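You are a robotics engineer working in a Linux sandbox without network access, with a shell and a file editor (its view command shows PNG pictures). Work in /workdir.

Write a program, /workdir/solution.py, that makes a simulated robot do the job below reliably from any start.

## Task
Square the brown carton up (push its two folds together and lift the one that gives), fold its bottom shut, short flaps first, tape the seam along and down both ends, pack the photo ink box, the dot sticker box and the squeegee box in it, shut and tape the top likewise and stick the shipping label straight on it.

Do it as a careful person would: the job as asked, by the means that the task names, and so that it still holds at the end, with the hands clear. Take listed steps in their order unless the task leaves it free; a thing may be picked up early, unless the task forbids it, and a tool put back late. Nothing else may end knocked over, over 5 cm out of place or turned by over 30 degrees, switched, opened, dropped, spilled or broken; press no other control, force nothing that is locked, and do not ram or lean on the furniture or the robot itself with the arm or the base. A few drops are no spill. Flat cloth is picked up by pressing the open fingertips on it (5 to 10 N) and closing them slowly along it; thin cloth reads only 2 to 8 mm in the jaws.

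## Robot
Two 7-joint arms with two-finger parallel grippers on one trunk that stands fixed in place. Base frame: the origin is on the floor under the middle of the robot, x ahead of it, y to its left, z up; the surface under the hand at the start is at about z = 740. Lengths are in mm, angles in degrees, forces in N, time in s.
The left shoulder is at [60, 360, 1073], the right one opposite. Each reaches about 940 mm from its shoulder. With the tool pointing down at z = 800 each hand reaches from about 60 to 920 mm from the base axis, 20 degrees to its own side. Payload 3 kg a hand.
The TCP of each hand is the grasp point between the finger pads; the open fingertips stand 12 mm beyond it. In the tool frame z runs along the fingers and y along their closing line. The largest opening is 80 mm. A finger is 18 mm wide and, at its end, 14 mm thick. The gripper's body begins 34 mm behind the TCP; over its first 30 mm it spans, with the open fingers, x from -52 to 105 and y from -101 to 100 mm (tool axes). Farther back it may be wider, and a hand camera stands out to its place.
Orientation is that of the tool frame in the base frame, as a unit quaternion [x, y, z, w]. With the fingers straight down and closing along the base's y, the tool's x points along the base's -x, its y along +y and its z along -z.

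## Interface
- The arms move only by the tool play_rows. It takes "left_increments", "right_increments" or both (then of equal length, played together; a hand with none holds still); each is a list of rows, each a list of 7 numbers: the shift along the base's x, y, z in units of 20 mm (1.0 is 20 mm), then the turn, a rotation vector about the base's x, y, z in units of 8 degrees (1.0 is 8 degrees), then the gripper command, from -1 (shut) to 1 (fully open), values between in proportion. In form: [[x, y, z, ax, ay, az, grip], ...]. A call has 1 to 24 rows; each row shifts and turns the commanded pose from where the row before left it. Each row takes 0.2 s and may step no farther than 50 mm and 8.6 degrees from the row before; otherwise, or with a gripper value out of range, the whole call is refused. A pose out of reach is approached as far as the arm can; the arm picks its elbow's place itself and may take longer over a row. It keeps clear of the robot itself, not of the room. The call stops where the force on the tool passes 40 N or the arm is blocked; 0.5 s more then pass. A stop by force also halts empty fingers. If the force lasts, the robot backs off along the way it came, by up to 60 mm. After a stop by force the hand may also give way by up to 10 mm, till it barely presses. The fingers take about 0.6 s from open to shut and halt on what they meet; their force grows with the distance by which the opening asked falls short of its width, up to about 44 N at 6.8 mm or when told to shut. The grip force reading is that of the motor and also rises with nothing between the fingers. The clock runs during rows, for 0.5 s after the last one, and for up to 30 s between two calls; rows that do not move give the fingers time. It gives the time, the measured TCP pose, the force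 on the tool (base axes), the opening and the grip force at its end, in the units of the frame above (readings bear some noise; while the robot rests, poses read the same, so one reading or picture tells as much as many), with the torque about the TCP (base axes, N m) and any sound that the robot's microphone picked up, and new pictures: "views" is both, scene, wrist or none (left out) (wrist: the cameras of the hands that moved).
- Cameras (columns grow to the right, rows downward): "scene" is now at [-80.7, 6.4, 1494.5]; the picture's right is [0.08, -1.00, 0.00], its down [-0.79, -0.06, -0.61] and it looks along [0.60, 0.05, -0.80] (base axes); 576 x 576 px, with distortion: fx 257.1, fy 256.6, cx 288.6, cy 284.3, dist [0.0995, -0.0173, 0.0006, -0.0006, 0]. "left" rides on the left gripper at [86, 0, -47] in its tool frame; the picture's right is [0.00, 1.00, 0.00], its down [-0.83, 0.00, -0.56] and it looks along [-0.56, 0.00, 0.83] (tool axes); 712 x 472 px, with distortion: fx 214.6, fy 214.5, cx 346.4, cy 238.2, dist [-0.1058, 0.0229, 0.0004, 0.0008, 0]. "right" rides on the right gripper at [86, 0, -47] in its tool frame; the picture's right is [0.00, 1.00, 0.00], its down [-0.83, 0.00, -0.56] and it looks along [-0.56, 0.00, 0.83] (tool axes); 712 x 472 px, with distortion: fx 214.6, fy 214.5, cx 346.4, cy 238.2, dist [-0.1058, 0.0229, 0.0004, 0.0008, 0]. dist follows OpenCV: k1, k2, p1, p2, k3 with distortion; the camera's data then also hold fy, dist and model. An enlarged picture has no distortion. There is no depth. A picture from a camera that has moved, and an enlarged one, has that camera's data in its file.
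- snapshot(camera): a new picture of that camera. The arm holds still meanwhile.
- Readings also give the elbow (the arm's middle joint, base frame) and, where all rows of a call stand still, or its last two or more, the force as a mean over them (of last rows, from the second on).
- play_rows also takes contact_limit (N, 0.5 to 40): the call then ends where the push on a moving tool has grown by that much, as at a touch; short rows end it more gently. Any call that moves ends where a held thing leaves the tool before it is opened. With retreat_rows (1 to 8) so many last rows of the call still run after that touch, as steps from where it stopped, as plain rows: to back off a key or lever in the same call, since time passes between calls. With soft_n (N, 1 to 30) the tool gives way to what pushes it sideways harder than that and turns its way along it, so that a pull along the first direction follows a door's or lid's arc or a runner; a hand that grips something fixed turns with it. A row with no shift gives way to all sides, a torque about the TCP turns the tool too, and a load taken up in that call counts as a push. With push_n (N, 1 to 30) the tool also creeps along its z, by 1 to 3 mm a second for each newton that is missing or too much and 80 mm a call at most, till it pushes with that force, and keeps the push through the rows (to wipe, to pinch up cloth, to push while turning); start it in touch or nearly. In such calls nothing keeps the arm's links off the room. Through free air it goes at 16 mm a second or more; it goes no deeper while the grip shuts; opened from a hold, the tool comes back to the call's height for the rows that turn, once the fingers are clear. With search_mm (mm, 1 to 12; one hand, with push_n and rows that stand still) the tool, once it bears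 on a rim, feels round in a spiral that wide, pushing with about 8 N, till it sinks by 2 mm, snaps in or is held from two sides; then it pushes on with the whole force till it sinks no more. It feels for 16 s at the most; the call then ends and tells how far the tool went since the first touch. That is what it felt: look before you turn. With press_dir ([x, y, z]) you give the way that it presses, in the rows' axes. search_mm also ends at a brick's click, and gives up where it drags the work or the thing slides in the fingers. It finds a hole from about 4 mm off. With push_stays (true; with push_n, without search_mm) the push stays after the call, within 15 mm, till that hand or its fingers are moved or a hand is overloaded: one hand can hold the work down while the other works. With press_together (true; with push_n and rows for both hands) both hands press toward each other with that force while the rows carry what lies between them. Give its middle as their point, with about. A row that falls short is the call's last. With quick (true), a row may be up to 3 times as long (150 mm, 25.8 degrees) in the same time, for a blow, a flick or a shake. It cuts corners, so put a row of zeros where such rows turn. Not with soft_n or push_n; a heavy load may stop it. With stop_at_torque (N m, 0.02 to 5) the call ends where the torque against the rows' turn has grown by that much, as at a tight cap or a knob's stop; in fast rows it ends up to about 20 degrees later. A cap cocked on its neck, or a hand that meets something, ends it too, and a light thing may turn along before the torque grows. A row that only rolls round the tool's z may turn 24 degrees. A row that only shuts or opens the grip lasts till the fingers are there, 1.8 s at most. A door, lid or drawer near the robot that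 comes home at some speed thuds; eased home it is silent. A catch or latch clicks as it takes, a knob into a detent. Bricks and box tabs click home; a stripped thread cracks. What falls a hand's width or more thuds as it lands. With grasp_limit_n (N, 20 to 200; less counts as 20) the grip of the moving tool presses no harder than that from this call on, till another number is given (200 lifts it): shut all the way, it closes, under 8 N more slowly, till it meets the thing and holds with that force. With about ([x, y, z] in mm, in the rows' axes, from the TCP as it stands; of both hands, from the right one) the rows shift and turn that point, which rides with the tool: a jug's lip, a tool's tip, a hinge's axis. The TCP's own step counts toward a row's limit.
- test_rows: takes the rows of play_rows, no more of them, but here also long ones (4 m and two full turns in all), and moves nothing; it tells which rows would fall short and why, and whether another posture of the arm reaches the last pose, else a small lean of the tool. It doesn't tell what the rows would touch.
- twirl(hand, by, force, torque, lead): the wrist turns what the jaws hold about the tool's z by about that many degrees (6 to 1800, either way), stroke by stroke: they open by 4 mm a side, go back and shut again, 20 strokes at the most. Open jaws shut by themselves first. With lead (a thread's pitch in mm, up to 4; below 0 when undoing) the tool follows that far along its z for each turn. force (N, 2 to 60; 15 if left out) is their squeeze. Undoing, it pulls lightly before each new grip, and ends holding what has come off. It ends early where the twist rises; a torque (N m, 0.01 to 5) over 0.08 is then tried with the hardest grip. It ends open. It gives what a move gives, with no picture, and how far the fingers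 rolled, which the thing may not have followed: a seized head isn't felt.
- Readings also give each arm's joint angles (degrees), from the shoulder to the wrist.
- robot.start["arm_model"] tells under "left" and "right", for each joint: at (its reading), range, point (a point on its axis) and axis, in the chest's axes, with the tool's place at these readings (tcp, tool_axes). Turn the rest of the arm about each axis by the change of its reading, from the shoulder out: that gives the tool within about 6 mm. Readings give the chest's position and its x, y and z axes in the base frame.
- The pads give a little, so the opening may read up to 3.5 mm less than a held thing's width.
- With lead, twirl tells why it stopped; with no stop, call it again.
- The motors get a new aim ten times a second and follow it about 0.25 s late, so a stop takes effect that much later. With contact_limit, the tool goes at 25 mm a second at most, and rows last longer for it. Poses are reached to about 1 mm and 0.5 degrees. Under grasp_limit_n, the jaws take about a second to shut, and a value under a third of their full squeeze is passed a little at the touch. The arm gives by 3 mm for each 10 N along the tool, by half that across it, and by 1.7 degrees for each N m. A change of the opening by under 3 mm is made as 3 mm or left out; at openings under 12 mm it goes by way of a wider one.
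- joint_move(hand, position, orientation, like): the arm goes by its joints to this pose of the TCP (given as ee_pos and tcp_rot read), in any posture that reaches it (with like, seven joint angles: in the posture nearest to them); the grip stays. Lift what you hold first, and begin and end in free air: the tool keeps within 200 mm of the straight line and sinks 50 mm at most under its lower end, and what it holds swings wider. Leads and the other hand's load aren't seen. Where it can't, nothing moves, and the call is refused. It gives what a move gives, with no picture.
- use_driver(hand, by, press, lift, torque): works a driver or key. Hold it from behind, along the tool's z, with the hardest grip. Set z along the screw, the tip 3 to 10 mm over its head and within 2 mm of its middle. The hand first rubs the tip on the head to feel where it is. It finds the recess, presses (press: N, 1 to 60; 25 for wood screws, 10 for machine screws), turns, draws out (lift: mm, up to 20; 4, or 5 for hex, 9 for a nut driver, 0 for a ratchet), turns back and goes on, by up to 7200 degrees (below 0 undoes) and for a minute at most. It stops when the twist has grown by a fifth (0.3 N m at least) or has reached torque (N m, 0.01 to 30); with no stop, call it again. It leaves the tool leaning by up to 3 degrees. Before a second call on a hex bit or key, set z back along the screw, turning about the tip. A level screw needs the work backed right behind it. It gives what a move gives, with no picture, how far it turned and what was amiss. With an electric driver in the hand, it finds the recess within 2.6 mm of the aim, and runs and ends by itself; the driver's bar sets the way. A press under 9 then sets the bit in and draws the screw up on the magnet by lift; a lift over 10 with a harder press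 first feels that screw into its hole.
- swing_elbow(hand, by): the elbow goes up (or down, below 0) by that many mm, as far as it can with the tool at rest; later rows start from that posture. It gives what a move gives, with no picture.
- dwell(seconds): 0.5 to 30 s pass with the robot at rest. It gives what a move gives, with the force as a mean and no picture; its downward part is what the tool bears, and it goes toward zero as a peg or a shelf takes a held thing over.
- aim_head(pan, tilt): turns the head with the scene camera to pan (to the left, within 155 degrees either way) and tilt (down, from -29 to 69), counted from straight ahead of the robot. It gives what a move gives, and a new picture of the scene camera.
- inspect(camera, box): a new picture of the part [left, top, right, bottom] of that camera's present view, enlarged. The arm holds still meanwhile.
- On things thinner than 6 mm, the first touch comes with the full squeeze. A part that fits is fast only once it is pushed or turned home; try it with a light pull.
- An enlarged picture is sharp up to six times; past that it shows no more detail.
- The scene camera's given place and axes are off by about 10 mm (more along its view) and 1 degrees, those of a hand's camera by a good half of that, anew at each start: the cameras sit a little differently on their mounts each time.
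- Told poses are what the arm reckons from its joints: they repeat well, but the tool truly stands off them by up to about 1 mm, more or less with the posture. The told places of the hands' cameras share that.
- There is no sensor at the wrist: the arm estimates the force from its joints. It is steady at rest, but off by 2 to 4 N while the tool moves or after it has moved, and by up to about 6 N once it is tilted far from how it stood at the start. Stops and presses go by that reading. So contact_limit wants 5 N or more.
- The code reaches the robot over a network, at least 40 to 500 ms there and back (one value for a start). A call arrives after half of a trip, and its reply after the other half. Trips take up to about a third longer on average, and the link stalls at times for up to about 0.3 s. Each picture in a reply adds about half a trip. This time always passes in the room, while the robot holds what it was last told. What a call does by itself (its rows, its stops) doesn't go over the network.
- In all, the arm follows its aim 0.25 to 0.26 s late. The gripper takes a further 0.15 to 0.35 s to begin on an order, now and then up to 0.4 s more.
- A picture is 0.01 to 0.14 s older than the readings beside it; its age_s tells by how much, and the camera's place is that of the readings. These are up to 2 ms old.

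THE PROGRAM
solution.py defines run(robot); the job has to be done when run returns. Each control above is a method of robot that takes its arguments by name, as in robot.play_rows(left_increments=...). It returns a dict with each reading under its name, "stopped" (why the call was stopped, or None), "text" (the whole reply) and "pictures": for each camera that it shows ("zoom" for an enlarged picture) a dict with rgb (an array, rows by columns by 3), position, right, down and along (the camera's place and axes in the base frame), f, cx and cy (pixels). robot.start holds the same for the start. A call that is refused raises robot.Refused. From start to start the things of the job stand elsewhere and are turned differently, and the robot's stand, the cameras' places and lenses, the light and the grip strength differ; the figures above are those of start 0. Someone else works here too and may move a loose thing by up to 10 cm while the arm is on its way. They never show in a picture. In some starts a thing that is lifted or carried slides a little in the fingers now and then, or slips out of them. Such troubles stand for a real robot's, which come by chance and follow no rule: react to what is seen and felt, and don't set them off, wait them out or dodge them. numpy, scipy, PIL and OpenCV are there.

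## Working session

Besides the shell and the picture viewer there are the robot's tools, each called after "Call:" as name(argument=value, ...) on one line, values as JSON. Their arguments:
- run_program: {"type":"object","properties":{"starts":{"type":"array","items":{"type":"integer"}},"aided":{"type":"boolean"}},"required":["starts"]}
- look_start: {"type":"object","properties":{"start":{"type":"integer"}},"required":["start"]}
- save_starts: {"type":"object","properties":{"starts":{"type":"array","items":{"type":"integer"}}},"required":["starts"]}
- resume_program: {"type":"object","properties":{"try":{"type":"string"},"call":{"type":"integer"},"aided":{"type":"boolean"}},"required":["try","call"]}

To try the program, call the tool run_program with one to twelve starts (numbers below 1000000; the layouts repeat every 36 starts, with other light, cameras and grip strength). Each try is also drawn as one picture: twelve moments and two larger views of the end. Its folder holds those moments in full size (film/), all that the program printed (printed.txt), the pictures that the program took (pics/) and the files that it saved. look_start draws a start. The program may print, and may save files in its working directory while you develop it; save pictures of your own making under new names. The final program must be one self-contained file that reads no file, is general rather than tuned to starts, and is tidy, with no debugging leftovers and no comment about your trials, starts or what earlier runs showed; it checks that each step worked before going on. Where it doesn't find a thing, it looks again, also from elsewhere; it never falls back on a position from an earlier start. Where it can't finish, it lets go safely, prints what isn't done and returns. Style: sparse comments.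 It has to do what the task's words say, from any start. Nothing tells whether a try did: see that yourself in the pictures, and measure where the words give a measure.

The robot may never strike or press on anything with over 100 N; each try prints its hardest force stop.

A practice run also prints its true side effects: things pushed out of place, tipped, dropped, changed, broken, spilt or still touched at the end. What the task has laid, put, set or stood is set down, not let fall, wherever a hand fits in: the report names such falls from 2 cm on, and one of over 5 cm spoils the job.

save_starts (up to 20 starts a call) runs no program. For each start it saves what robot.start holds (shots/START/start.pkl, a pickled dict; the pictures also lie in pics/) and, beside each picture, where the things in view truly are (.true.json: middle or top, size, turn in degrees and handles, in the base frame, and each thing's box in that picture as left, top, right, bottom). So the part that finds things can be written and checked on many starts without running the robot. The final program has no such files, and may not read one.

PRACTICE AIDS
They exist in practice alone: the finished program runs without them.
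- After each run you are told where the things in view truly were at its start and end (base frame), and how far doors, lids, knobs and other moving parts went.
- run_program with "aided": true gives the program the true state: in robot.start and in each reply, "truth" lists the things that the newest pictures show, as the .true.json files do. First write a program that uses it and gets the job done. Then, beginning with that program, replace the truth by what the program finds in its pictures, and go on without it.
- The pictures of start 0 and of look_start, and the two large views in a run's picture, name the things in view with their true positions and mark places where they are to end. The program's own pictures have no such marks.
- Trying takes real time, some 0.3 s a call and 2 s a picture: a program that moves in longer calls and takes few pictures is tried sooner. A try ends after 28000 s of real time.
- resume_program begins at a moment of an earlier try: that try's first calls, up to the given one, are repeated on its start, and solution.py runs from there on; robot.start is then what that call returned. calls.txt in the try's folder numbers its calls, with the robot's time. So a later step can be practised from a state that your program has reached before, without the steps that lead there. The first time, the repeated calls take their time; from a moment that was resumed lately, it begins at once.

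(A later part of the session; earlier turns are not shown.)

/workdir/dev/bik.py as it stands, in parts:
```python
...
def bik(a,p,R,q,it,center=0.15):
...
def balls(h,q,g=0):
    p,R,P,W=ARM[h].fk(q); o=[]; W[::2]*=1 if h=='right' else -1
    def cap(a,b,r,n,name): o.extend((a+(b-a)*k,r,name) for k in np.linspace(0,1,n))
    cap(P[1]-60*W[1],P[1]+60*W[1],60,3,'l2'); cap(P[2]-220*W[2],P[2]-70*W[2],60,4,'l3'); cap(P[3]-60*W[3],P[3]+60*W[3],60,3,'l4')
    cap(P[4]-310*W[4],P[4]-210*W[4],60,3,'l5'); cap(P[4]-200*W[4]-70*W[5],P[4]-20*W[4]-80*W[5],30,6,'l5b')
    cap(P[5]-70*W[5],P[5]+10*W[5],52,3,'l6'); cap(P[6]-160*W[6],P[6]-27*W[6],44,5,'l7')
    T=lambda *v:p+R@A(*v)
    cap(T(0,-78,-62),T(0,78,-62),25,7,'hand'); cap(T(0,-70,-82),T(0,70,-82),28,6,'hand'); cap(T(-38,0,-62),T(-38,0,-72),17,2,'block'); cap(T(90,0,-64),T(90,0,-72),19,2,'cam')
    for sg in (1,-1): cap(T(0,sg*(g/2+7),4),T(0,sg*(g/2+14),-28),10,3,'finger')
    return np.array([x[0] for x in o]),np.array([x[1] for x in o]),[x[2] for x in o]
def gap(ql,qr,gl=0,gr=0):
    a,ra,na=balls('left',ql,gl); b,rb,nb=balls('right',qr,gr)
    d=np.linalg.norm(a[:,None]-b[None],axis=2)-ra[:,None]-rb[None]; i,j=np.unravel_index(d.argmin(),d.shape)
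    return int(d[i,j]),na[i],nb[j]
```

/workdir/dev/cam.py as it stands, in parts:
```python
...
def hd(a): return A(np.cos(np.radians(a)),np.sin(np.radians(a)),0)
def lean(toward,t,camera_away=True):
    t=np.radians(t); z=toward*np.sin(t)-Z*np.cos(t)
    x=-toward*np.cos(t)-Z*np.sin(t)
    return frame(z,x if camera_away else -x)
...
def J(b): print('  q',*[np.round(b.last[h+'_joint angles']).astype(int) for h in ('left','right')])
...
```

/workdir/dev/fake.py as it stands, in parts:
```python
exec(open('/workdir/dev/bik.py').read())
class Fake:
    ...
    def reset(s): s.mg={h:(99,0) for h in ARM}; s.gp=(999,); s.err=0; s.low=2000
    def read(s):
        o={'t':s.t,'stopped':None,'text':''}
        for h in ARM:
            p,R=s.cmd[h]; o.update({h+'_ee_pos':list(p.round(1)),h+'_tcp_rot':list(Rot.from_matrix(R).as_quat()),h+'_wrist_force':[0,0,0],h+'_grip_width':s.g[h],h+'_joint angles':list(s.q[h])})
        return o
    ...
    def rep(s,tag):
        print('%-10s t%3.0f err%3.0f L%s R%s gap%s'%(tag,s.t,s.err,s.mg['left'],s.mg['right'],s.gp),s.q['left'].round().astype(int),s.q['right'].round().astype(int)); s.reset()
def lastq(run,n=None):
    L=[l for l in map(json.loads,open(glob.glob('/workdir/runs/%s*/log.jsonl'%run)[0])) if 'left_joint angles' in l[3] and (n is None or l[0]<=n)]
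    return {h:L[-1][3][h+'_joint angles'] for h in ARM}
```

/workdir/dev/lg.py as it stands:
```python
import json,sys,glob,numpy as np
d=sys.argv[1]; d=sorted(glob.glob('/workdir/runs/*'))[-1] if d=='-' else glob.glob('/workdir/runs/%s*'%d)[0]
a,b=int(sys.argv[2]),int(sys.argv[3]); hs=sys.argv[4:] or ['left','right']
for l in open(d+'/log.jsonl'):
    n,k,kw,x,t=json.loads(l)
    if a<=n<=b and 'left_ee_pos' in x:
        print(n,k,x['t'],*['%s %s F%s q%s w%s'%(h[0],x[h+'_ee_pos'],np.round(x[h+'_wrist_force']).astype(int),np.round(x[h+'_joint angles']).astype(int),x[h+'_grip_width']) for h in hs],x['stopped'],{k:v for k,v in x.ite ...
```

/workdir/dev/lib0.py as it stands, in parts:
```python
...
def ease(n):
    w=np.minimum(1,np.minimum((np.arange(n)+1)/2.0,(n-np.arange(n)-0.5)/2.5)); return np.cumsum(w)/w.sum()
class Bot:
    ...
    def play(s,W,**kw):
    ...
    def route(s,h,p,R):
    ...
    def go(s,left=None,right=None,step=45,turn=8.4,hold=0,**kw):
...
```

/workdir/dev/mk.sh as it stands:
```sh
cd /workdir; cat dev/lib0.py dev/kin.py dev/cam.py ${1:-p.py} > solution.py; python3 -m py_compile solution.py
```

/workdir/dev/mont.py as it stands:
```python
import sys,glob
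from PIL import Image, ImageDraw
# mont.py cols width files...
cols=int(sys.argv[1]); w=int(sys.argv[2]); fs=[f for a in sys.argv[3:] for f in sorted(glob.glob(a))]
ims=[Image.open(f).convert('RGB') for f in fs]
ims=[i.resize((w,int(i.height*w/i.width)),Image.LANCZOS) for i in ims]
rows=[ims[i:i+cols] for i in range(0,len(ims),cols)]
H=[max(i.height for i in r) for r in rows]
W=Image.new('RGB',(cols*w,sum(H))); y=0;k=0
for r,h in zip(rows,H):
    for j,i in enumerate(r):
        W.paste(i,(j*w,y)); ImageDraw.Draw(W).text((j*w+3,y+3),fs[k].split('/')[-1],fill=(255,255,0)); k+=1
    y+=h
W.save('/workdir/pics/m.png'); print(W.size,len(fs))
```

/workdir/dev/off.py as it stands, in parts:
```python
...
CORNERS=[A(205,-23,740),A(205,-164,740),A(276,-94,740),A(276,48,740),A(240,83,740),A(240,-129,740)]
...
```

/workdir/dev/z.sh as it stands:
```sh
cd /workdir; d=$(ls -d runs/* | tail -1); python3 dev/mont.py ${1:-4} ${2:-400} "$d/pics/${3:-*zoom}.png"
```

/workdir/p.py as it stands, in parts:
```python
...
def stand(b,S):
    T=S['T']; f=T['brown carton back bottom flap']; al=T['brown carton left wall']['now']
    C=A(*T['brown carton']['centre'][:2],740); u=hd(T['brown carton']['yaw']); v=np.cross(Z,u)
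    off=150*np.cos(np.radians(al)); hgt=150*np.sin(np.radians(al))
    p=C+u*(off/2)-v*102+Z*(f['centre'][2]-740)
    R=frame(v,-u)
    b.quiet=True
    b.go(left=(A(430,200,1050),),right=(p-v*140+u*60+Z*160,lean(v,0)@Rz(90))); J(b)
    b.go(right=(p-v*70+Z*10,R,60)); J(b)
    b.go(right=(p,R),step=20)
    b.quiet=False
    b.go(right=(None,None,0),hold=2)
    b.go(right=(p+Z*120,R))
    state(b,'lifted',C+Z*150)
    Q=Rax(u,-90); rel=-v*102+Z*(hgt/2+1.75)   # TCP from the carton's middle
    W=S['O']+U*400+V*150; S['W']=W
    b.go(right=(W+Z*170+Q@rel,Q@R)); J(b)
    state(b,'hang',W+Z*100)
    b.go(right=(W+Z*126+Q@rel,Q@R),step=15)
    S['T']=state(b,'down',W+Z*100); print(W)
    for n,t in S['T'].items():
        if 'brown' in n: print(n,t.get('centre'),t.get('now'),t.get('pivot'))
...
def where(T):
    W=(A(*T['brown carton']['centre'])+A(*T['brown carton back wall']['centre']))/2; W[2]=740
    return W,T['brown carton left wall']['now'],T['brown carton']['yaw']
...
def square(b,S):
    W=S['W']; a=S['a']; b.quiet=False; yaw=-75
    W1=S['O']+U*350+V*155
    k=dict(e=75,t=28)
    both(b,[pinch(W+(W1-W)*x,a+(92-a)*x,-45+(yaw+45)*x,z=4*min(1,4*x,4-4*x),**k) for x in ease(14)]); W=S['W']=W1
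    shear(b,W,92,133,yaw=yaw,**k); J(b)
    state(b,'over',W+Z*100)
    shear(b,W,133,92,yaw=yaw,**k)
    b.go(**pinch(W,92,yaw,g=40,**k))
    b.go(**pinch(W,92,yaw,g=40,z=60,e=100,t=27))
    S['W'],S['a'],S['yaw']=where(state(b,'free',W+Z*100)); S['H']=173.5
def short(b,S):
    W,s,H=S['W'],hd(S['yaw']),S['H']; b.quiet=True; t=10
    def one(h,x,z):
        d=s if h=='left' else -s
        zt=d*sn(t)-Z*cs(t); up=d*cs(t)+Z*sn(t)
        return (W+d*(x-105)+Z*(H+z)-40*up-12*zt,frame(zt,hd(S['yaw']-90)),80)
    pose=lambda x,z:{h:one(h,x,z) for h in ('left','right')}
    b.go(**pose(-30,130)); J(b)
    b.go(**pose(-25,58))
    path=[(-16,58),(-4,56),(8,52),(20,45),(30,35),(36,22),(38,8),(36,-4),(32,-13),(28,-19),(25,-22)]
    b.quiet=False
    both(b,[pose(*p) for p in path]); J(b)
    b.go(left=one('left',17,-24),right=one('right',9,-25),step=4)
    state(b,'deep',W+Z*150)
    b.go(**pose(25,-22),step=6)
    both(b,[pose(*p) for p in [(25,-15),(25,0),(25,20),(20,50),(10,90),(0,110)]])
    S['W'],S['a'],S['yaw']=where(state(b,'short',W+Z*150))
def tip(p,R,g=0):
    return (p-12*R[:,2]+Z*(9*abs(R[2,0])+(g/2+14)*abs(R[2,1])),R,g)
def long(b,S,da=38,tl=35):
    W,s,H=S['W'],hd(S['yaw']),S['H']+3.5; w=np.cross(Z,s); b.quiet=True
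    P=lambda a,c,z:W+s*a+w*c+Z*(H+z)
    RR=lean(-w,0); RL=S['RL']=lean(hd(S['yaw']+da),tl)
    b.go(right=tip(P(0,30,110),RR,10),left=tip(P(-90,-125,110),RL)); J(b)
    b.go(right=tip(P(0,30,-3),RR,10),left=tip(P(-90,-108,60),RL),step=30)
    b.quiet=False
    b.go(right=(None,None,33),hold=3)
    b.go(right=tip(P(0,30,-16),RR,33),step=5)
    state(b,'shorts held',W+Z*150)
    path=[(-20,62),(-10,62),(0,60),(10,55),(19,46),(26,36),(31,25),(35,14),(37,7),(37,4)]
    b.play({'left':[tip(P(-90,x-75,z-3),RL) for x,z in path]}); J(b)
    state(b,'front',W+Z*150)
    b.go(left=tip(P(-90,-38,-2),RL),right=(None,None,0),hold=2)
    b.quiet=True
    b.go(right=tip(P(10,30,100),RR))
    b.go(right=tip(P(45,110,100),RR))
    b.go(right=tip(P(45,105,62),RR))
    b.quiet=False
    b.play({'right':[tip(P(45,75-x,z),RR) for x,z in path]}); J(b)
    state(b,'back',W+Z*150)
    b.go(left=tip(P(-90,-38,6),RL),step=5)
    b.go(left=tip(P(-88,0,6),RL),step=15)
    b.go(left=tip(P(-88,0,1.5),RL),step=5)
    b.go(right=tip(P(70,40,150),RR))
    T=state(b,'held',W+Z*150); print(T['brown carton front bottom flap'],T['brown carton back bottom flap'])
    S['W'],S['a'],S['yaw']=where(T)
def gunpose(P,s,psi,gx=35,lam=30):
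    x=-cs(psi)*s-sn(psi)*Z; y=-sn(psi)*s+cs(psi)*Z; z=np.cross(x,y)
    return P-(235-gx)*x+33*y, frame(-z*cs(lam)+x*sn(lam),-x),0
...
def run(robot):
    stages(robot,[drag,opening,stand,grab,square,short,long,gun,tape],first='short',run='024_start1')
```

```bash
cd /workdir; cat > /tmp/b.py <<'E'
exec(open('/workdir/dev/fake.py').read())
q=lastq('028'); print(q, gap(q['left'],q['right'],0,33))
a,ra,na=balls('left',q['left'],0); b,rb,nb=balls('right',q['right'],33)
d=np.linalg.norm(a[:,None]-b[None],axis=2)-ra[:,None]-rb[None]
seen={}
for i in range(len(a)):
    for j in range(len(b)): seen[na[i],nb[j]]=min(seen.get((na[i],nb[j]),999),d[i,j])
print(sorted([(int(v),k) for k,v in seen.items()])[:12])
E
python3 /tmp/b.py; python3 dev/lg.py - 51 60; sh dev/z.sh 3 520; ls runs/028*/film
```

```text
{'left': [42.6, 23.1, 16.2, 109.5, -51.4, 22.4, 64.1], 'right': [-25.9, 13.3, 33.1, 129.8, -11.7, 39.5, -180.4]} (46, 'block', 'l6')
[(46, ('block', 'l6')), (75, ('l7', 'l6')), (76, ('hand', 'l6')), (92, ('finger', 'l6')), (96, ('hand', 'hand')), (98, ('finger', 'hand')), (108, ('finger', 'block')), (111, ('block', 'l7')), (114, ('l7', 'l5')), (116, ('block', 'hand')), (118, ('finger', 'l7')), (126, ('hand', 'l7'))]
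51 play_rows 96.3 l [412.7, -246.9, 1042.4] F[ 1  2 -1] q[ 41  18  20 110 -45  27  59] w0.0 r [591.5, -292.4, 1038.3] F[1 0 1] q[ -26    0   33  124    0   56 -189] w10.2 None {}
52 play_rows 98.3 l [428.9, -242.1, 992.2] F[ 0  1 -2] q[ 43  23  16 110 -52  22  64] w0.0 r [590.8, -292.9, 925.5] F[-1  0  1] q[ -29   12   37  130  -11   41 -181] w10.2 None {}
53 play_rows 100.3 l [429.0, -242.1, 992.4] F[ 0  1 -2] q[ 43  23  16 110 -51  22  64] w0.0 r [590.9, -292.9, 925.4] F[-1  0  1] q[ -29   12   37  130  -11   41 -181] w33.0 None {}
54 play_rows 102.1 l [429.0, -242.3, 992.4] F[ 0  1 -2] q[ 43  23  16 110 -51  22  64] w0.0 r [591.1, -292.8, 912.9] F[0 2 2] q[ -26   13   33  130  -12   40 -180] w32.6 None {}
56 play_rows 103.5 l [429.0, -242.1, 992.4] F[ 0  1 -2] q[ 43  23  16 110 -51  22  64] w0.0 r [591.1, -292.8, 913.0] F[0 1 2] q[ -26   13   33  130  -12   40 -180] w32.6 None {'left hand out of reach, approached as far as the arm can': 'row 1 (row 1: the arm would meet the other arm; short by 13.0 mm and 0.0 degrees)'}
(1560, 520) 3
00_90s.png
01_90s.png
02_96s.png
03_96s.png
04_96s.png
05_96s.png
06_102s.png
07_102s.png
08_102s.png
09_102s.png
10_104s.png
11_104s.png
```

View /workdir/runs/028_start1/film.png

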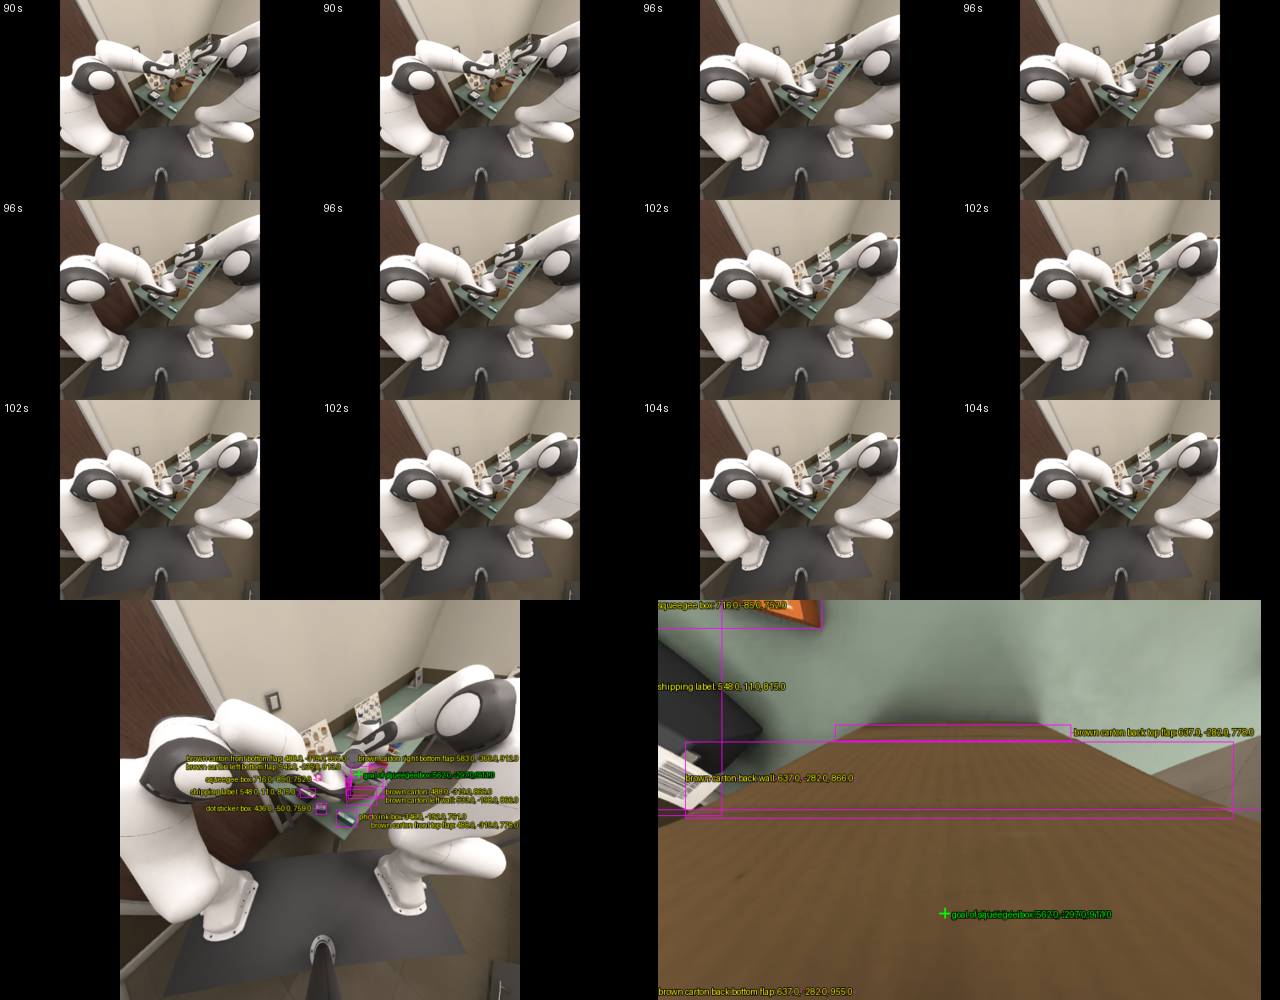

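```bash
cd /workdir; python3 - <<'E'
s=open('p.py').read()
a=s.index('def long(b,S'); e=s.index('def gunpose')
s=s[:a]+'''def long(b,S,da=38,tl=40):
    W,s,H=S['W'],hd(S['yaw']),S['H']+3.5; w=np.cross(Z,s); b.quiet=True
    P=lambda a,c,z:W+s*a+w*c+Z*(H+z)
    R0=lean(w,0); RR=lean(hd(S['yaw']+180+da),tl); RL=S['RL']=lean(hd(S['yaw']+30),28)
    b.go(left=tip(P(0,-30,110),R0,10),right=tip(P(90,125,110),RR)); J(b)
    b.go(left=tip(P(0,-30,-3),R0,10),right=tip(P(90,108,60),RR),step=30)
    b.quiet=False
    b.go(left=(None,None,38),hold=3); print(b.last['left_grip_force'])
    b.go(left=tip(P(0,-30,-17),R0,38),step=5); print(b.last['left_grip_force'])
    state(b,'shorts held',W+Z*150)
    path=[(-20,62),(-10,62),(0,60),(10,55),(19,46),(26,36),(31,25),(35,14),(37,7),(37,4)]
    b.play({'right':[tip(P(90,75-x,z-3),RR) for x,z in path]}); J(b)
    state(b,'back',W+Z*150)
    b.go(right=tip(P(90,38,-2),RR),left=(None,None,0),hold=2)
    b.quiet=True
    b.go(left=tip(P(-10,-30,100),R0))
    b.go(left=tip(P(-80,-110,100),RL))
    b.go(left=tip(P(-80,-108,62),RL))
    b.quiet=False
    b.play({'left':[tip(P(-80,x-75,z),RL) for x,z in path+[(50,5),(65,5),(75,5),(75,4)]]}); J(b)
    state(b,'front',W+Z*150)
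    b.go(left=tip(P(-80,0,1.5),RL),step=5)
    b.go(right=tip(P(90,40,150),RR))
    T=state(b,'held',W+Z*150); print(T['brown carton front bottom flap'],T['brown carton back bottom flap'])
    S['W'],S['a'],S['yaw']=where(T)
'''+s[e:]
open('p.py','w').write(s)
E
cat > /tmp/a.py <<'E'
exec(open('/workdir/dev/fake.py').read()); exec(open('/workdir/p.py').read())
state=lambda *a:{'brown carton front bottom flap':0,'brown carton back bottom flap':0}; J=lambda b:None; where=lambda T:(S['W'],90,-75); Bot.show=lambda *a:None; zoomat=lambda *a:0; things=lambda r:{}
r0=Fake.read; Fake.read=lambda s:dict(r0(s),right_torque=None,left_grip_force=None)
for da,tl in [(38,40),(25,45),(50,35)]:
  for O in [CORNERS[1],CORNERS[4],CORNERS[2]]:
    f=Fake(lastq('024')); b=Bot(f); S=dict(O=O,W=O+U*350+V*155,yaw=-75,H=173.5)
    long(b,S,da,tl); f.rep('%d %d'%(da,tl))
E
python3 /tmp/a.py 2>&1 | grep -v '^None\|^0 0\|^touch\|^edge\|^top'
```

```text
38 40      t 27 err716 L(1, 2) R(38, 4) gap(42, 'l6', 'l4', 3.6) [53 98  4  7 -7 99  5] [ -44   36   48   79    0  107 -137]
38 40      t 27 err 41 L(29, 4) R(14, 4) gap(41, 'hand', 'block', 13.0) [ 13  16  20 132   9   5 -22] [ -18   44   46   67    5  100 -118]
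38 40      t 27 err733 L(1, 2) R(1, 4) gap(1, 'l6', 'l4', 16.6) [ 43  98   1   7   0 100  -3] [  -7   70   30    7    1  135 -131]
25 45      t 26 err716 L(1, 2) R(45, 2) gap(49, 'hand', 'finger', 11.0) [53 98  4  7 -7 99  5] [ -48   34   47   83    9  103 -130]
25 45      t 26 err  4 L(29, 4) R(20, 4) gap(41, 'hand', 'finger', 11.0) [ 13  16  20 132   9   5 -22] [ -28   43   54   78    9   90 -109]
25 45      t 26 err733 L(1, 2) R(1, 4) gap(11, 'l6', 'l4', 16.2) [ 43  98   1   7   0 100  -3] [  -9   74   32    7    9  135 -117]
50 35      t 27 err716 L(1, 2) R(37, 4) gap(20, 'l6', 'l4', 3.8) [53 98  4  7 -7 99  5] [ -42   35   50   78   -8  108 -146]
50 35      t 27 err196 L(29, 4) R(1, 4) gap(20, 'hand', 'l5', 14.6) [ 14  16  20 132   9   5 -22] [  11   72   32    7   -3  134 -128]
50 35      t 27 err733 L(1, 2) R(1, 4) gap(-14, 'hand', 'l5', 16.4) [ 43  98   1   7   0 100  -3] [  -4   67   24    9   -3  135 -145]
```

```bash
cd /workdir; python3 - <<'E'
s=open('p.py').read()
a=s.index('def long(b,S'); e=s.index('def gunpose')
s=s[:a]+'''def long(b,S,da=50,tl=35,sp=70):
    W,s,H=S['W'],hd(S['yaw']),S['H']+3.5; w=np.cross(Z,s); b.quiet=True
    P=lambda a,c,z:W+s*a+w*c+Z*(H+z)
    R0=lean(-w,0); RR=lean(hd(S['yaw']+180-da),tl); RL=S['RL']=lean(hd(S['yaw']+30),28)
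    b.go(left=tip(P(0,36,110),R0,80),right=tip(P(sp,-125,110),RR)); J(b)
    b.go(left=tip(P(0,36,-19),R0,80),right=tip(P(sp,-108,60),RR),step=30)
    b.quiet=False
    state(b,'shorts held',W+Z*150)
    path=[(-20,62),(-10,62),(0,60),(10,55),(19,46),(26,36),(31,25),(35,14),(37,7),(37,4)]
    b.play({'right':[tip(P(sp,x-75,z-3),RR) for x,z in path]}); J(b)
    state(b,'front',W+Z*150)
    b.go(right=tip(P(sp,-38,-2),RR),left=tip(P(-10,36,100),R0,80))
    b.quiet=True
    b.go(left=tip(P(-80,110,100),RL))
    b.go(left=tip(P(-80,108,62),RL))
    b.quiet=False
    b.play({'left':[tip(P(-80,75-x,z),RL) for x,z in path+[(50,5),(65,5),(75,5),(75,4)]]}); J(b)
    state(b,'back',W+Z*150)
    b.go(left=tip(P(-80,0,1.5),RL),step=5)
    b.go(right=tip(P(90,-40,150),RR))
    T=state(b,'held',W+Z*150); print(T['brown carton front bottom flap'],T['brown carton back bottom flap'])
    S['W'],S['a'],S['yaw']=where(T)
'''+s[e:]
s=s.replace("""    b.go(left=one('left',17,-24),right=one('right',9,-25),step=4)
    state(b,'deep',W+Z*150)
    b.go(**pose(25,-22),step=6)
""","")
open('p.py','w').write(s)
E
cat > /tmp/a.py <<'E'
exec(open('/workdir/dev/fake.py').read()); exec(open('/workdir/p.py').read())
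state=lambda *a:{'brown carton front bottom flap':0,'brown carton back bottom flap':0}; J=lambda b:None; where=lambda T:(S['W'],90,-75); Bot.show=lambda *a:None; zoomat=lambda *a:0; things=lambda r:{}
r0=Fake.read; Fake.read=lambda s:dict(r0(s),right_torque=None,left_grip_force=None)
for da,tl,sp in [(50,35,70),(70,35,60),(40,40,70),(90,30,50)]:
  for O in [CORNERS[1],CORNERS[4],CORNERS[2]]:
    f=Fake(lastq('024')); b=Bot(f); S=dict(O=O,W=O+U*350+V*155,yaw=-75,H=173.5)
    long(b,S,da,tl,sp); f.rep('%d %d'%(da,tl))
E
python3 /tmp/a.py 2>&1 | grep -v '^None\|^0 0\|^touch\|^edge\|^top'
```

```text
50 35      t 24 err591 L(1, 2) R(18, 4) gap(35, 'hand', 'block', 9.6) [51 98 -1  7 -2 99  6] [-31 -17  16 139  48  55 -98]
50 35      t 24 err  0 L(38, 6) R(23, 4) gap(39, 'hand', 'block', 9.6) [  2  18  29 132  -8   5  -9] [-15 -10  33 135  50  34 -73]
50 35      t 24 err583 L(1, 2) R(27, 4) gap(31, 'hand', 'block', 9.6) [ 41  98  -4   7   5 100  -1] [-29  -7  24 130  47  47 -89]
70 35      t 24 err591 L(1, 2) R(11, 4) gap(26, 'l6', 'l6', 9.6) [51 98 -1  7 -2 99  6] [-29 -22  19 146  52  40 -82]
70 35      t 24 err  0 L(38, 6) R(20, 4) gap(25, 'hand', 'hand', 20.6) [  2  18  29 132  -8   5  -9] [ -7 -11  30 140  38  19 -44]
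70 35      t 24 err583 L(1, 2) R(21, 4) gap(16, 'l6', 'l6', 9.6) [ 41  98  -4   7   5 100  -1] [-22 -10  22 136  47  31 -70]
40 40      t 24 err591 L(1, 2) R(22, 4) gap(40, 'hand', 'finger', 9.2) [51 98 -1  7 -2 99  6] [ -34  -13   15  136   50   63 -110]
40 40      t 24 err  0 L(38, 6) R(24, 4) gap(39, 'hand', 'hand', 9.6) [  2  18  29 132  -8   5  -9] [-18  -9  33 133  58  41 -90]
40 40      t 24 err583 L(1, 2) R(30, 4) gap(36, 'hand', 'finger', 9.2) [ 41  98  -4   7   5 100  -1] [ -32   -4   24  127   51   55 -102]
90 30      t 24 err591 L(1, 2) R(8, 4) gap(-15, 'l6', 'l6', 9.6) [51 98 -1  7 -2 99  6] [-36 -25  30 148  44  32 -54]
90 30      t 24 err  0 L(38, 6) R(20, 4) gap(-6, 'hand', 'hand', 20.2) [  2  18  29 132  -8   5  -9] [-30 -16  53 139  20  22  -7]
90 30      t 24 err583 L(1, 2) R(18, 4) gap(1, 'l6', 'hand', 8.4) [ 41  98  -4   7   5 100  -1] [-37 -13  40 138  33  26 -37]
```

```bash
cd /workdir; python3 - <<'E'
s=open('p.py').read()
a=s.index('def long(b,S'); e=s.index('def gunpose')
s=s[:a]+'''def long(b,S,da=70,tl=50,sp=80):
    W,s,H=S['W'],hd(S['yaw']),S['H']+3.5; w=np.cross(Z,s); b.quiet=True
    P=lambda a,c,z:W+s*a+w*c+Z*(H+z)
    R0=lean(-w,4); RL=lean(hd(S['yaw']+da),tl); RR=lean(-w,0)
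    b.go(right=tip(P(0,36,110),R0,80),left=tip(P(-sp,-125,100),RL)); J(b)
    b.go(right=tip(P(0,36,-19),R0,80),left=tip(P(-sp,-108,58),RL),step=30)
    b.quiet=False
    state(b,'shorts held',W+Z*150)
    path=[(-20,62),(-10,62),(0,60),(10,55),(19,46),(26,36),(31,25),(35,14),(37,7),(37,4)]
    b.play({'left':[tip(P(-sp,x-75,z-3),RL) for x,z in path]}); J(b)
    state(b,'front',W+Z*150)
    b.go(left=tip(P(-sp,-38,-2),RL),right=tip(P(10,36,100),R0,80))
    b.quiet=True
    b.go(right=tip(P(50,110,100),RR))
    b.go(right=tip(P(50,108,62),RR))
    b.quiet=False
    b.play({'right':[tip(P(50,75-x,z),RR) for x,z in path]}); J(b)
    state(b,'back',W+Z*150)
    RL=S['RL']=lean(hd(S['yaw']+40),30)
    b.go(left=tip(P(-sp,-38,7),b.cmd['left'][1]),step=8)
    f,_,_=b.route('left',None,RL)
    b.play({'left':[tip(P(-sp,-38+38*k*k,7),f(k)[1]) for k in ease(8)]}); J(b)
    b.go(left=tip(P(-80,0,1.5),RL),step=5)
    b.go(right=tip(P(90,40,150),RR))
    T=state(b,'held',W+Z*150); print(T['brown carton front bottom flap'],T['brown carton back bottom flap'])
    S['W'],S['a'],S['yaw']=where(T)
'''+s[e:]
s=s.replace("b.quiet=False; yaw=-75","b.quiet=False; yaw=-90")
open('p.py','w').write(s)
s=open('dev/bik.py').read()
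s=s.replace("cap(P[5]-70*W[5],P[5]+10*W[5],52,3,'l6')","cap(P[5]-70*W[5],P[5]+10*W[5],60,3,'l6')")
open('dev/bik.py','w').write(s)
E
cat > /tmp/a.py <<'E'
exec(open('/workdir/dev/fake.py').read()); exec(open('/workdir/p.py').read())
state=lambda *a:{'brown carton front bottom flap':0,'brown carton back bottom flap':0}; J=lambda b:None; where=lambda T:(S['W'],90,-90); Bot.show=lambda *a:None; zoomat=lambda *a:0; things=lambda r:{}
r0=Fake.read; Fake.read=lambda s:dict(r0(s),right_torque=None,left_grip_force=None)
for da,tl,sp in [(70,50,80),(85,50,70),(55,50,85)]:
  for O in [CORNERS[1],CORNERS[4],CORNERS[2]]:
    f=Fake(lastq('024')); b=Bot(f); S=dict(O=O,W=O+U*350+V*155,yaw=-90,H=173.5)
    short(b,S); 
    if da==70: f.rep('short')
    f.reset(); long(b,S,da,tl,sp); f.rep('%d %d'%(da,tl))
E
python3 /tmp/a.py 2>&1 | grep -v '^None\|^0 0\|^touch\|^edge\|^top'
```

```text
short      t  8 err  0 L(55, 2) R(39, 4) gap(38, 'hand', 'hand', 4.0) [25 31 24 86 -6 58 48] [-40  -3  27 128  13  58 -20]
70 50      t 33 err  0 L(14, 7) R(24, 7) gap(27, 'block', 'hand', 29.8) [ 33  38  17  98 -25  17  16] [ -43   -1   39  119    1   62 -184]
short      t  9 err  0 L(54, 4) R(48, 4) gap(38, 'hand', 'hand', 5.2) [  3  10  22 114   7  52  21] [-26   5  41 122   8  53   9]
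70 50      t 34 err 36 L(1, 6) R(53, 4) gap(24, 'block', 'hand', 31.0) [-135  -34  152   97 -125  -32  113] [ -37   24   66  102  -23   70 -144]
short      t  8 err  0 L(54, 2) R(51, 4) gap(38, 'hand', 'hand', 4.6) [18 33 23 83 -5 60 40] [-33   8  30 116   7  58  -7]
70 50      t 33 err  1 L(12, 7) R(44, 7) gap(27, 'block', 'hand', 30.4) [ 15  41  29  97 -32  19  10] [ -48   19   58  102  -18   68 -165]
85 50      t 33 err  0 L(15, 7) R(24, 7) gap(20, 'block', 'hand', 28.6) [ 40  36   9  99 -13  16   8] [ -43   -1   39  119    1   62 -184]
85 50      t 34 err243 L(1, 3) R(53, 4) gap(20, 'block', 'hand', 29.8) [-116  -21  150  124   64   18  -70] [ -37   24   66  102  -23   70 -144]
85 50      t 34 err  0 L(13, 7) R(44, 7) gap(20, 'block', 'hand', 29.2) [ 22  38  21  98 -19  17   2] [ -48   19   58  102  -18   68 -165]
55 50      t 33 err  1 L(10, 7) R(24, 7) gap(27, 'block', 'hand', 30.0) [ 10  48  45  94 -60  28  35] [ -43   -1   39  119    1   62 -184]
55 50      t 34 err 12 L(1, 6) R(53, 4) gap(27, 'block', 'hand', 31.2) [-20  28  48 127 -37   8   5] [ -37   24   66  102  -23   70 -144]
55 50      t 33 err  1 L(11, 7) R(44, 7) gap(27, 'block', 'hand', 30.6) [ -3  53  54  93 -64  31  27] [ -48   19   58  102  -18   68 -165]
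```

```bash
cd /workdir; sed -i 's/P(50,110,100)/P(75,110,100)/; s/P(50,108,62)/P(75,108,62)/; s/P(50,75-x,z)/P(75,75-x,z)/' p.py; sed -i "s/first='short',run='024_start1'/first='grab',run='024_start1'/" p.py; sh dev/mk.sh
```

```text
(no output)
```

Call:
resume_program(try="024_start1", call=35, aided=true)

```text
start 1: the program ran to its end; ended at 155 s after 50 calls; force stops 0; side effects: order front bottom is still touched; order gun is still touched; picture: runs/029_start1/film.png
truly, at the start (base frame, mm): brown carton middle [562.0, -244.0, 742.0], turned -45.0 degrees; photo ink box middle [346.0, -192.0, 761.0], turned -134.0 degrees; brown carton inside top [531.0, -275.0, 818.0], turned -45.0 degrees; dot sticker box middle [436.0, -50.0, 759.0], turned -100.0 degrees; squeegee box middle [716.0, -85.0, 752.0], turned 94.0 degrees; shipping label middle [548.0, 11.0, 815.0], turned -45.0 degrees; label feeder middle [566.0, 29.0, 777.0], turned -45.0 degrees; brown carton back bottom flap middle [605.0, -413.0, 751.0], turned to 0.0 degrees (shut 90.0, open 0.0); brown carton front bottom flap middle [499.0, -307.0, 742.0], turned to 0.0 degrees (shut 90.0, open 0.0); brown carton left bottom flap middle [481.0, -283.0, 748.0], turned to 0.0 degrees (shut 90.0, open 0.0); brown carton left top flap middle [601.0, -163.0, 748.0], turned to 0.0 degrees (shut 90.0, open 0.0); brown carton back wall middle [668.0, -350.0, 751.0], turned to 178.0 degrees (shut 90.0, open 0.0); brown carton front top flap middle [625.0, -181.0, 742.0], turned to 0.0 degrees (shut 90.0, open 0.0); light switch rocker middle [872.0, 165.0, 1193.0], turned to 7.0 degrees (shut -7.0, open 7.0); brown carton left wall middle [541.0, -223.0, 748.0],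 turned to 2.0 degrees (shut 90.0, open 0.0); carton leaflet middle [915.0, -40.0, 873.0], turned -45.0 degrees
truly, at the end (base frame, mm): brown carton middle [498.0, -283.0, 866.0], turned -107.0 degrees; photo ink box middle [346.0, -192.0, 761.0], turned -134.0 degrees; brown carton inside top [572.0, -305.0, 911.0], turned -107.0 degrees; dot sticker box middle [436.0, -50.0, 759.0], turned -100.0 degrees; squeegee box middle [716.0, -85.0, 752.0], turned 94.0 degrees; shipping label middle [548.0, 11.0, 815.0], turned -45.0 degrees; brown carton left bottom flap middle [593.0, -238.0, 913.0], turned to 90.0 degrees (shut 90.0, open 0.0); brown carton front bottom flap middle [535.0, -294.0, 917.0], turned to 90.3 degrees (shut 90.0, open 0.0); brown carton left wall middle [603.0, -201.0, 866.0], turned to 91.1 degrees (shut 90.0, open 0.0); red tape gun middle [543.0, -391.0, 1066.0], turned 64.0 degrees; brown carton back bottom flap middle [624.0, -317.0, 947.0], turned to 38.4 degrees (shut 90.0, open 0.0); brown carton right bottom flap middle [552.0, -369.0, 913.0], turned to 90.0 degrees (shut 90.0, open 0.0); brown carton back wall middle [647.0, -324.0, 866.0], turned to 88.9 degrees (shut 90.0, open 0.0); brown carton left top flap middle [603.0, -200.0, 781.0], turned to -1.0 degrees (shut 90.0, open 0.0); brown carton front top flap middle [498.0, -283.0, 778.0], turned to -0.7 degrees (shut 90.0, open 0.0); brown carton right wall middle [542.0, -406.0, 866.0], turned to 91.1 degrees (shut 90.0, open 0.0)
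truly, parts that move: brown carton back bottom flap turns from 90 (shut) to 0 (open) degrees: 0 at the start, -0.7 to 85.3 on the way, 38.4 at the end; brown carton front bottom flap turns from 90 (shut) to 0 (open) degrees: 0 at the start, -0.1 to 90.3 on the way, 90.3 at the end; brown carton left bottom flap turns from 90 (shut) to 0 (open) degrees: 0 at the start, -3.1 to 128.9 on the way, 90 at the end; brown carton left top flap turns from 90 (shut) to 0 (open) degrees: 0 at the start, -1 to 0 on the way, -1 at the end; brown carton back wall turns from 90 (shut) to 0 (open) degrees: 178 at the start, 49.7 to 178 on the way, 88.9 at the end; brown carton front top flap turns from 90 (shut) to 0 (open) degrees: 0 at the start, -0.9 to 1.9 on the way, -0.7 at the end; light switch rocker turns from -7 (shut) to 7 (open) degrees: 7 at the start, 7 to 7 on the way, 7 at the end; brown carton left wall turns from 90 (shut) to 0 (open) degrees: 2 at the start, 2 to 130.3 on the way, 91.1 at the end
 1029.1] F[0 1 0] w80 
t105.1 r [595.4, -375.5, 934.5] F[-2  2  7] w0 
  q [ 48  33   5 101 -91  26 111] [ -38   11   36  129  -10   42 -175]
back [479.0, -299.0, 866.0] -92.0 90 kbf85 ktf1 kw91 fbf90 lbf90 ltf-1 lw89 rbf90 rtf-0 rw89
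t107.0 l [513.7, -218.0, 938.2] F[-2  0  2] w0 
t109.4 l [555.5, -215.7, 938.4] F[-4  1  1] w0 
  q [ 19  41  34  96 -46  22  29] [ -38   11   36  129  -10   42 -175]
t110.5 l [555.9, -215.9, 934.2] F[-2  2  4] w0 
t112.4 r [597.7, -390.9, 1077.4] F[-1  0  0] w0 
held [498.0, -283.0, 866.0] -107.0 90 kbf49 ktf1 kw88 fbf90 ftf-1 lbf90 ltf-1 lw92 rbf90 rw92
{'name': 'brown carton front bottom flap', 'centre': [534.0, -294.0, 917.0], 'handles': [[573.0, -270.0, 918.0]], 'moves': 'turns', 'axis': [0.29, 0.96, 0.0], 'pivot': [498.0, -283.0, 917.0], 'now': 89.5, 'shut_open': [90.0, 0.0]} {'name': 'brown carton back bottom flap', 'centre': [619.0, -315.0, 942.0], 'handles': [[587.0, -341.0, 962.0]], 'moves': 'turns', 'axis': [-0.29, -0.96, 0.0], 'pivot': [646.0, -324.0, 917.0], 'now': 48.7, 'shut_open': [90.0, 0.0]}
== long call 62 real 112
  q [ 19  42  33  96 -46  22  29] [-34  48  21  70  16  55 -79]
t123.3 r [847.1, -536.4, 768.8] F[1 0 1] w22 
t125.9 r [782.1, -613.1, 1068.2] F[ 0  2 -6] w22 
  q [ 19  42  33  96 -46  22  29] [-40  39  22  70  16  66 -79]
t131.6 r [489.0, -565.6, 1085.4] F[ 2 -1 -4] w22 
  q [ 19  42  33  96 -46  22  29] [-143   56  103  150 -121   13  -97]
{'name': 'red tape gun', 'centre': [491.0, -568.0, 1022.0], 'size': [307.0, 125.0, 58.0], 'yaw': 68.0, 'tilt': 91, 'foot_top_z': [857.0, 1187.0], 'handles': [[487.0, -574.0, 1117.0]]}
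== gun call 73 real 156
t135.2 l [556.5, -216.2, 933.5] F[-1  4 10] w0 
t136.6 r [504.7, -512.4, 1055.9] F[ 1 -1 -4] w22 
t138.4 r [508.8, -500.0, 1055.9] F[ 1 -1 -5] w22 
t140.4 r [510.7, -496.2, 1055.7] F[ 0 -3 -4] w22 
touch [-0.45, -0.16, 0.08] [-0.8, 2.8, 9.8]
touch [499.0, -283.0, 866.0] -107.0 90 kbf49 kw89 fbf90 ftf-1 lbf90 ltf-1 lw91 rbf90 rw91
t143.1 r [510.6, -496.2, 1075.9] F[ 0 -3 -4] w22 
t145.5 r [510.6, -496.5, 1099.4] F[-1 -2 -4] w22 
edge [-0.51, -0.06, -0.11] [-0.7, 3.1, 9.9]
edge [499.0, -283.0, 866.0] -107.0 90 kbf49 kw89 fbf90 ftf-1 lbf90 ltf-1 lw91 rbf90 rw91
t148.3 r [513.0, -485.3, 1117.3] F[-2 -5  1] w22 
t151.3 r [528.7, -434.4, 1124.1] F[0 0 0] w22 
t154.5 r [544.7, -380.1, 1129.4] F[ 0 -2  4] w22 
top [0.28, -0.19, 0.21] [-0.3, 3.2, 9.2]
top [498.0, -283.0, 866.0] -107.0 90 kbf38 kw89 fbf90 ftf-1 lbf90 ltf-1 lw91 rbf90 rw91
== tape call 85 real 205
```

```bash
cd /workdir; head -40 runs/029*/printed.txt; ls runs/029*/pics | grep zoom.png; python3 dev/mont.py 4 440 $(ls runs/029*/pics/*zoom.png | tail -8)
```

```text
t67.3 l [484.5, -229.0, 979.6] F[-1  3 -2] w3 | r [637.9, -374.8, 980.2] F[1 2 3] w3 
t69.7 l [503.3, -277.8, 979.7] F[-3  2 -1] w3 | r [618.0, -325.9, 980.3] F[4 1 1] w3 
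  q [ 19  45  43  87 -17  36 -31] [ -42   12   40  122   26   52 -109]
over [501.0, -350.0, 866.0] -91.0 90 kbf1 ktf-0 kw50 fbf1 ftf-0 lbf-2 ltf-1 lw130 rbf-2 rw130
t72.5 l [484.5, -228.8, 979.6] F[-1  4  0] w3 | r [637.4, -373.9, 980.0] F[1 2 4] w3 
t73.9 l [484.5, -228.6, 978.7] F[0 3 1] w40 | r [637.0, -374.3, 979.3] F[0 1 1] w40 
t75.3 l [484.9, -203.6, 1038.8] F[-1  4  1] w40 | r [637.5, -399.7, 1040.3] F[0 1 0] w40 
free [484.0, -299.0, 866.0] -89.0 90 kbf0 kw93 fbf0 ftf0 lbf-1 ltf-1 lw87 rbf-2 rtf-0 rw87
== square call 42 real 53
  q [19 26 28 92 -6 58 48] [-44  -3  27 124  12  62 -24]
t83.8 l [556.5, -182.8, 896.3] F[ 0 -4 -1] w80 | r [561.2, -420.4, 896.5] F[1 6 2] w80 
  q [ 27  43  25  87 -13  45  53] [-43  12  34 135   6  37 -15]
t85.7 l [557.1, -154.2, 1027.0] F[ 0  1 -2] w80 | r [561.4, -447.9, 1028.4] F[0 0 0] w80 
short [484.0, -299.0, 866.0] -90.0 90 kbf0 kw93 fbf0 ftf1 lbf66 ltf-1 lw87 rbf66 rtf-0 rw87
== short call 47 real 67
  q [ 51  16  10 113 -78  33 103] [ -29    3   36  120   -1   62 -173]
shorts held [483.0, -299.0, 866.0] -90.0 90 kbf-0 ktf0 kw93 fbf0 lbf108 ltf-1 lw87 rbf106 rtf-0 rw87
t97.1 l [514.7, -217.5, 933.9] F[1 0 5] w0 
  q [ 48  32   5 102 -91  26 111] [ -32   17   39  126  -14   45 -164]
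front [483.0, -299.0, 866.0] -90.0 90 kbf-0 ktf-0 kw93 fbf89 lbf108 ltf-1 lw87 rbf107 rtf-0 rw87
t99.4 l [514.3, -217.6, 933.2] F[-2  2  9] w0 | r [594.4, -310.6, 1029.1] F[0 1 0] w80 
t105.1 r [595.4, -375.5, 934.5] F[-2  2  7] w0 
  q [ 48  33   5 101 -91  26 111] [ -38   11   36  129  -10   42 -175]
back [479.0, -299.0, 866.0] -92.0 90 kbf85 ktf1 kw91 fbf90 lbf90 ltf-1 lw89 rbf90 rtf-0 rw89
t107.0 l [513.7, -218.0, 938.2] F[-2  0  2] w0 
t109.4 l [555.5, -215.7, 938.4] F[-4  1  1] w0 
  q [ 19  41  34  96 -46  22  29] [ -38   11   36  129  -10   42 -175]
t110.5 l [555.9, -215.9, 934.2] F[-2  2  4] w0 
t112.4 r [597.7, -390.9, 1077.4] F[-1  0  0] w0 
held [498.0, -283.0, 866.0] -107.0 90 kbf49 ktf1 kw88 fbf90 ftf-1 lbf90 ltf-1 lw92 rbf90 rw92
{'name': 'brown carton front bottom flap', 'centre': [534.0, -294.0, 917.0], 'handles': [[573.0, -270.0, 918.0]], 'moves': 'turns', 'axis': [0.29, 0.96, 0.0], 'pivot': [498.0, -283.0, 917.0], 'now': 89.5, 'shut_open': [90.0, 0.0]} {'name': 'brown carton back bottom flap', 'centre': [619.0, -315.0, 942.0], 'handles': [[587.0, -341.0, 962.0]], 'moves': 'turns', 'axis': [-0.29, -0.96, 0.0], 'pivot': [646.0, -324.0, 917.0], 'now': 48.7, 'shut_open': [90.0, 0.0]}
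== long call 62 real 112
  q [ 19  42  33  96 -46  22  29] [-34  48  21  70  16  55 -79]
t123.3 r [847.1, -536.4, 768.8] F[1 0 1] w22 
t125.9 r [782.1, -613.1, 1068.2] F[ 0  2 -6] w22 
  q [ 19  42  33  96 -46  22  29] [-40  39  22  70  16  66 -79]
t131.6 r [489.0, -565.6, 1085.4] F[ 2 -1 -4] w22 
  q [ 19  42  33  96 -46  22  29] [-143   56  103  150 -121   13  -97]
{'name': 'red tape gun', 'centre': [491.0, -568.0, 1022.0], 'size': [307.0, 125.0, 58.0], 'yaw': 68.0, 'tilt': 91, 'foot_top_z': [857.0, 1187.0], 'handles': [[487.0, -574.0, 1117.0]]}
== gun call 73 real 156
047_zoom.png
051_zoom.png
056_zoom.png
062_zoom.png
067_zoom.png
070_zoom.png
076_zoom.png
082_zoom.png
092_zoom.png
094_zoom.png
100_zoom.png
104_zoom.png
109_zoom.png
(1760, 880) 8
```

View /workdir/pics/m.png

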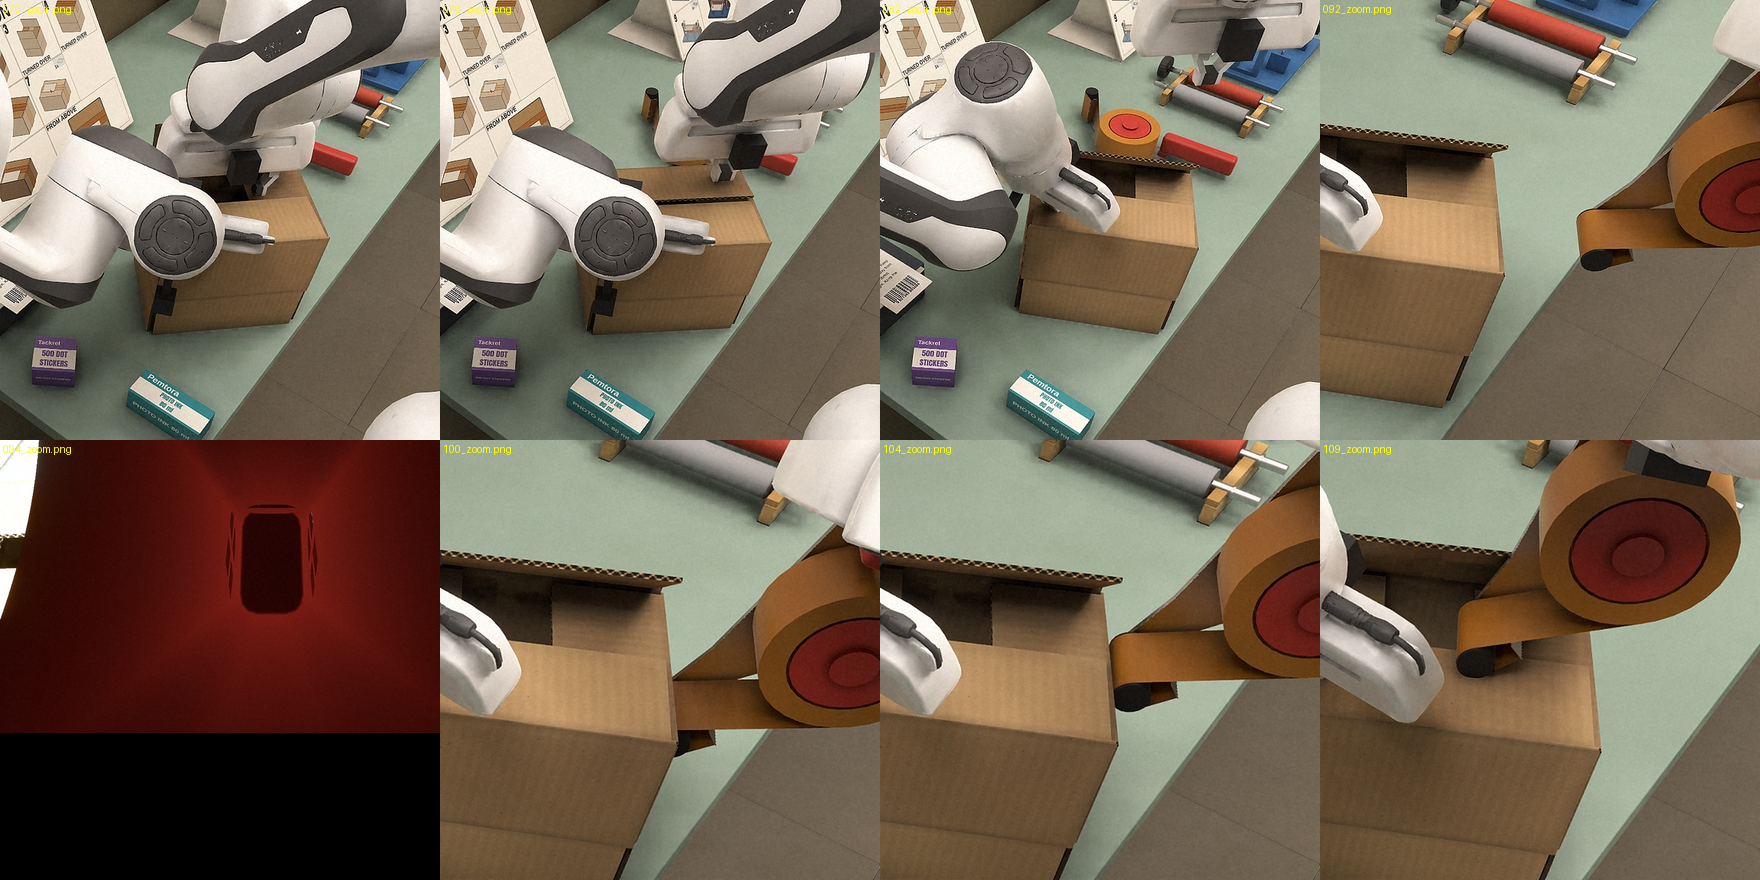

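```bash
cd /workdir; python3 dev/mont.py 2 800 runs/029*/pics/092_zoom.png runs/029*/pics/109_zoom.png; ls runs/029*/pics | tail -8; python3 - <<'E'
import json,glob
f=sorted(glob.glob('/workdir/runs/029*/pics/*true.json'))
print(f[-3:])
E
python3 dev/lg.py - 74 85 right
```

```text
(1600, 800) 2
095_scene.json
095_scene.png
100_zoom.json
100_zoom.png
104_zoom.json
104_zoom.png
109_zoom.json
109_zoom.png
[]
74 play_rows 135.2 r [489.0, -565.9, 1085.6] F[ 1 -1 -4] q[-143   56  103  150 -122   13  -97] w21.8 None {}
75 play_rows 136.6 r [504.7, -512.4, 1055.9] F[ 1 -1 -4] q[-135   61  102  154 -131   25  -87] w21.8 None {}
76 play_rows 138.4 r [508.8, -500.0, 1055.9] F[ 1 -1 -5] q[-134   61  103  154 -131   26  -85] w21.8 None {}
77 play_rows 140.4 r [510.7, -496.2, 1055.7] F[ 0 -3 -4] q[-133   61  103  154 -132   27  -85] w21.8 None {}
79 play_rows 143.1 r [510.6, -496.2, 1075.9] F[ 0 -3 -4] q[-135   60  107  154 -126   26  -87] w21.8 None {}
80 play_rows 145.5 r [510.6, -496.5, 1099.4] F[-1 -2 -4] q[-138   58  111  153 -120   24  -90] w21.8 None {}
82 play_rows 148.3 r [513.0, -485.3, 1117.3] F[-2 -5  1] q[-138   57  115  153 -116   25  -92] w21.8 None {}
83 play_rows 151.3 r [528.7, -434.4, 1124.1] F[0 0 0] q[-133   54  120  154 -114   32  -87] w21.8 None {}
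84 play_rows 154.5 r [544.7, -380.1, 1129.4] F[ 0 -2  4] q[-126   48  126  152 -110   39  -84] w21.8 None {}
```

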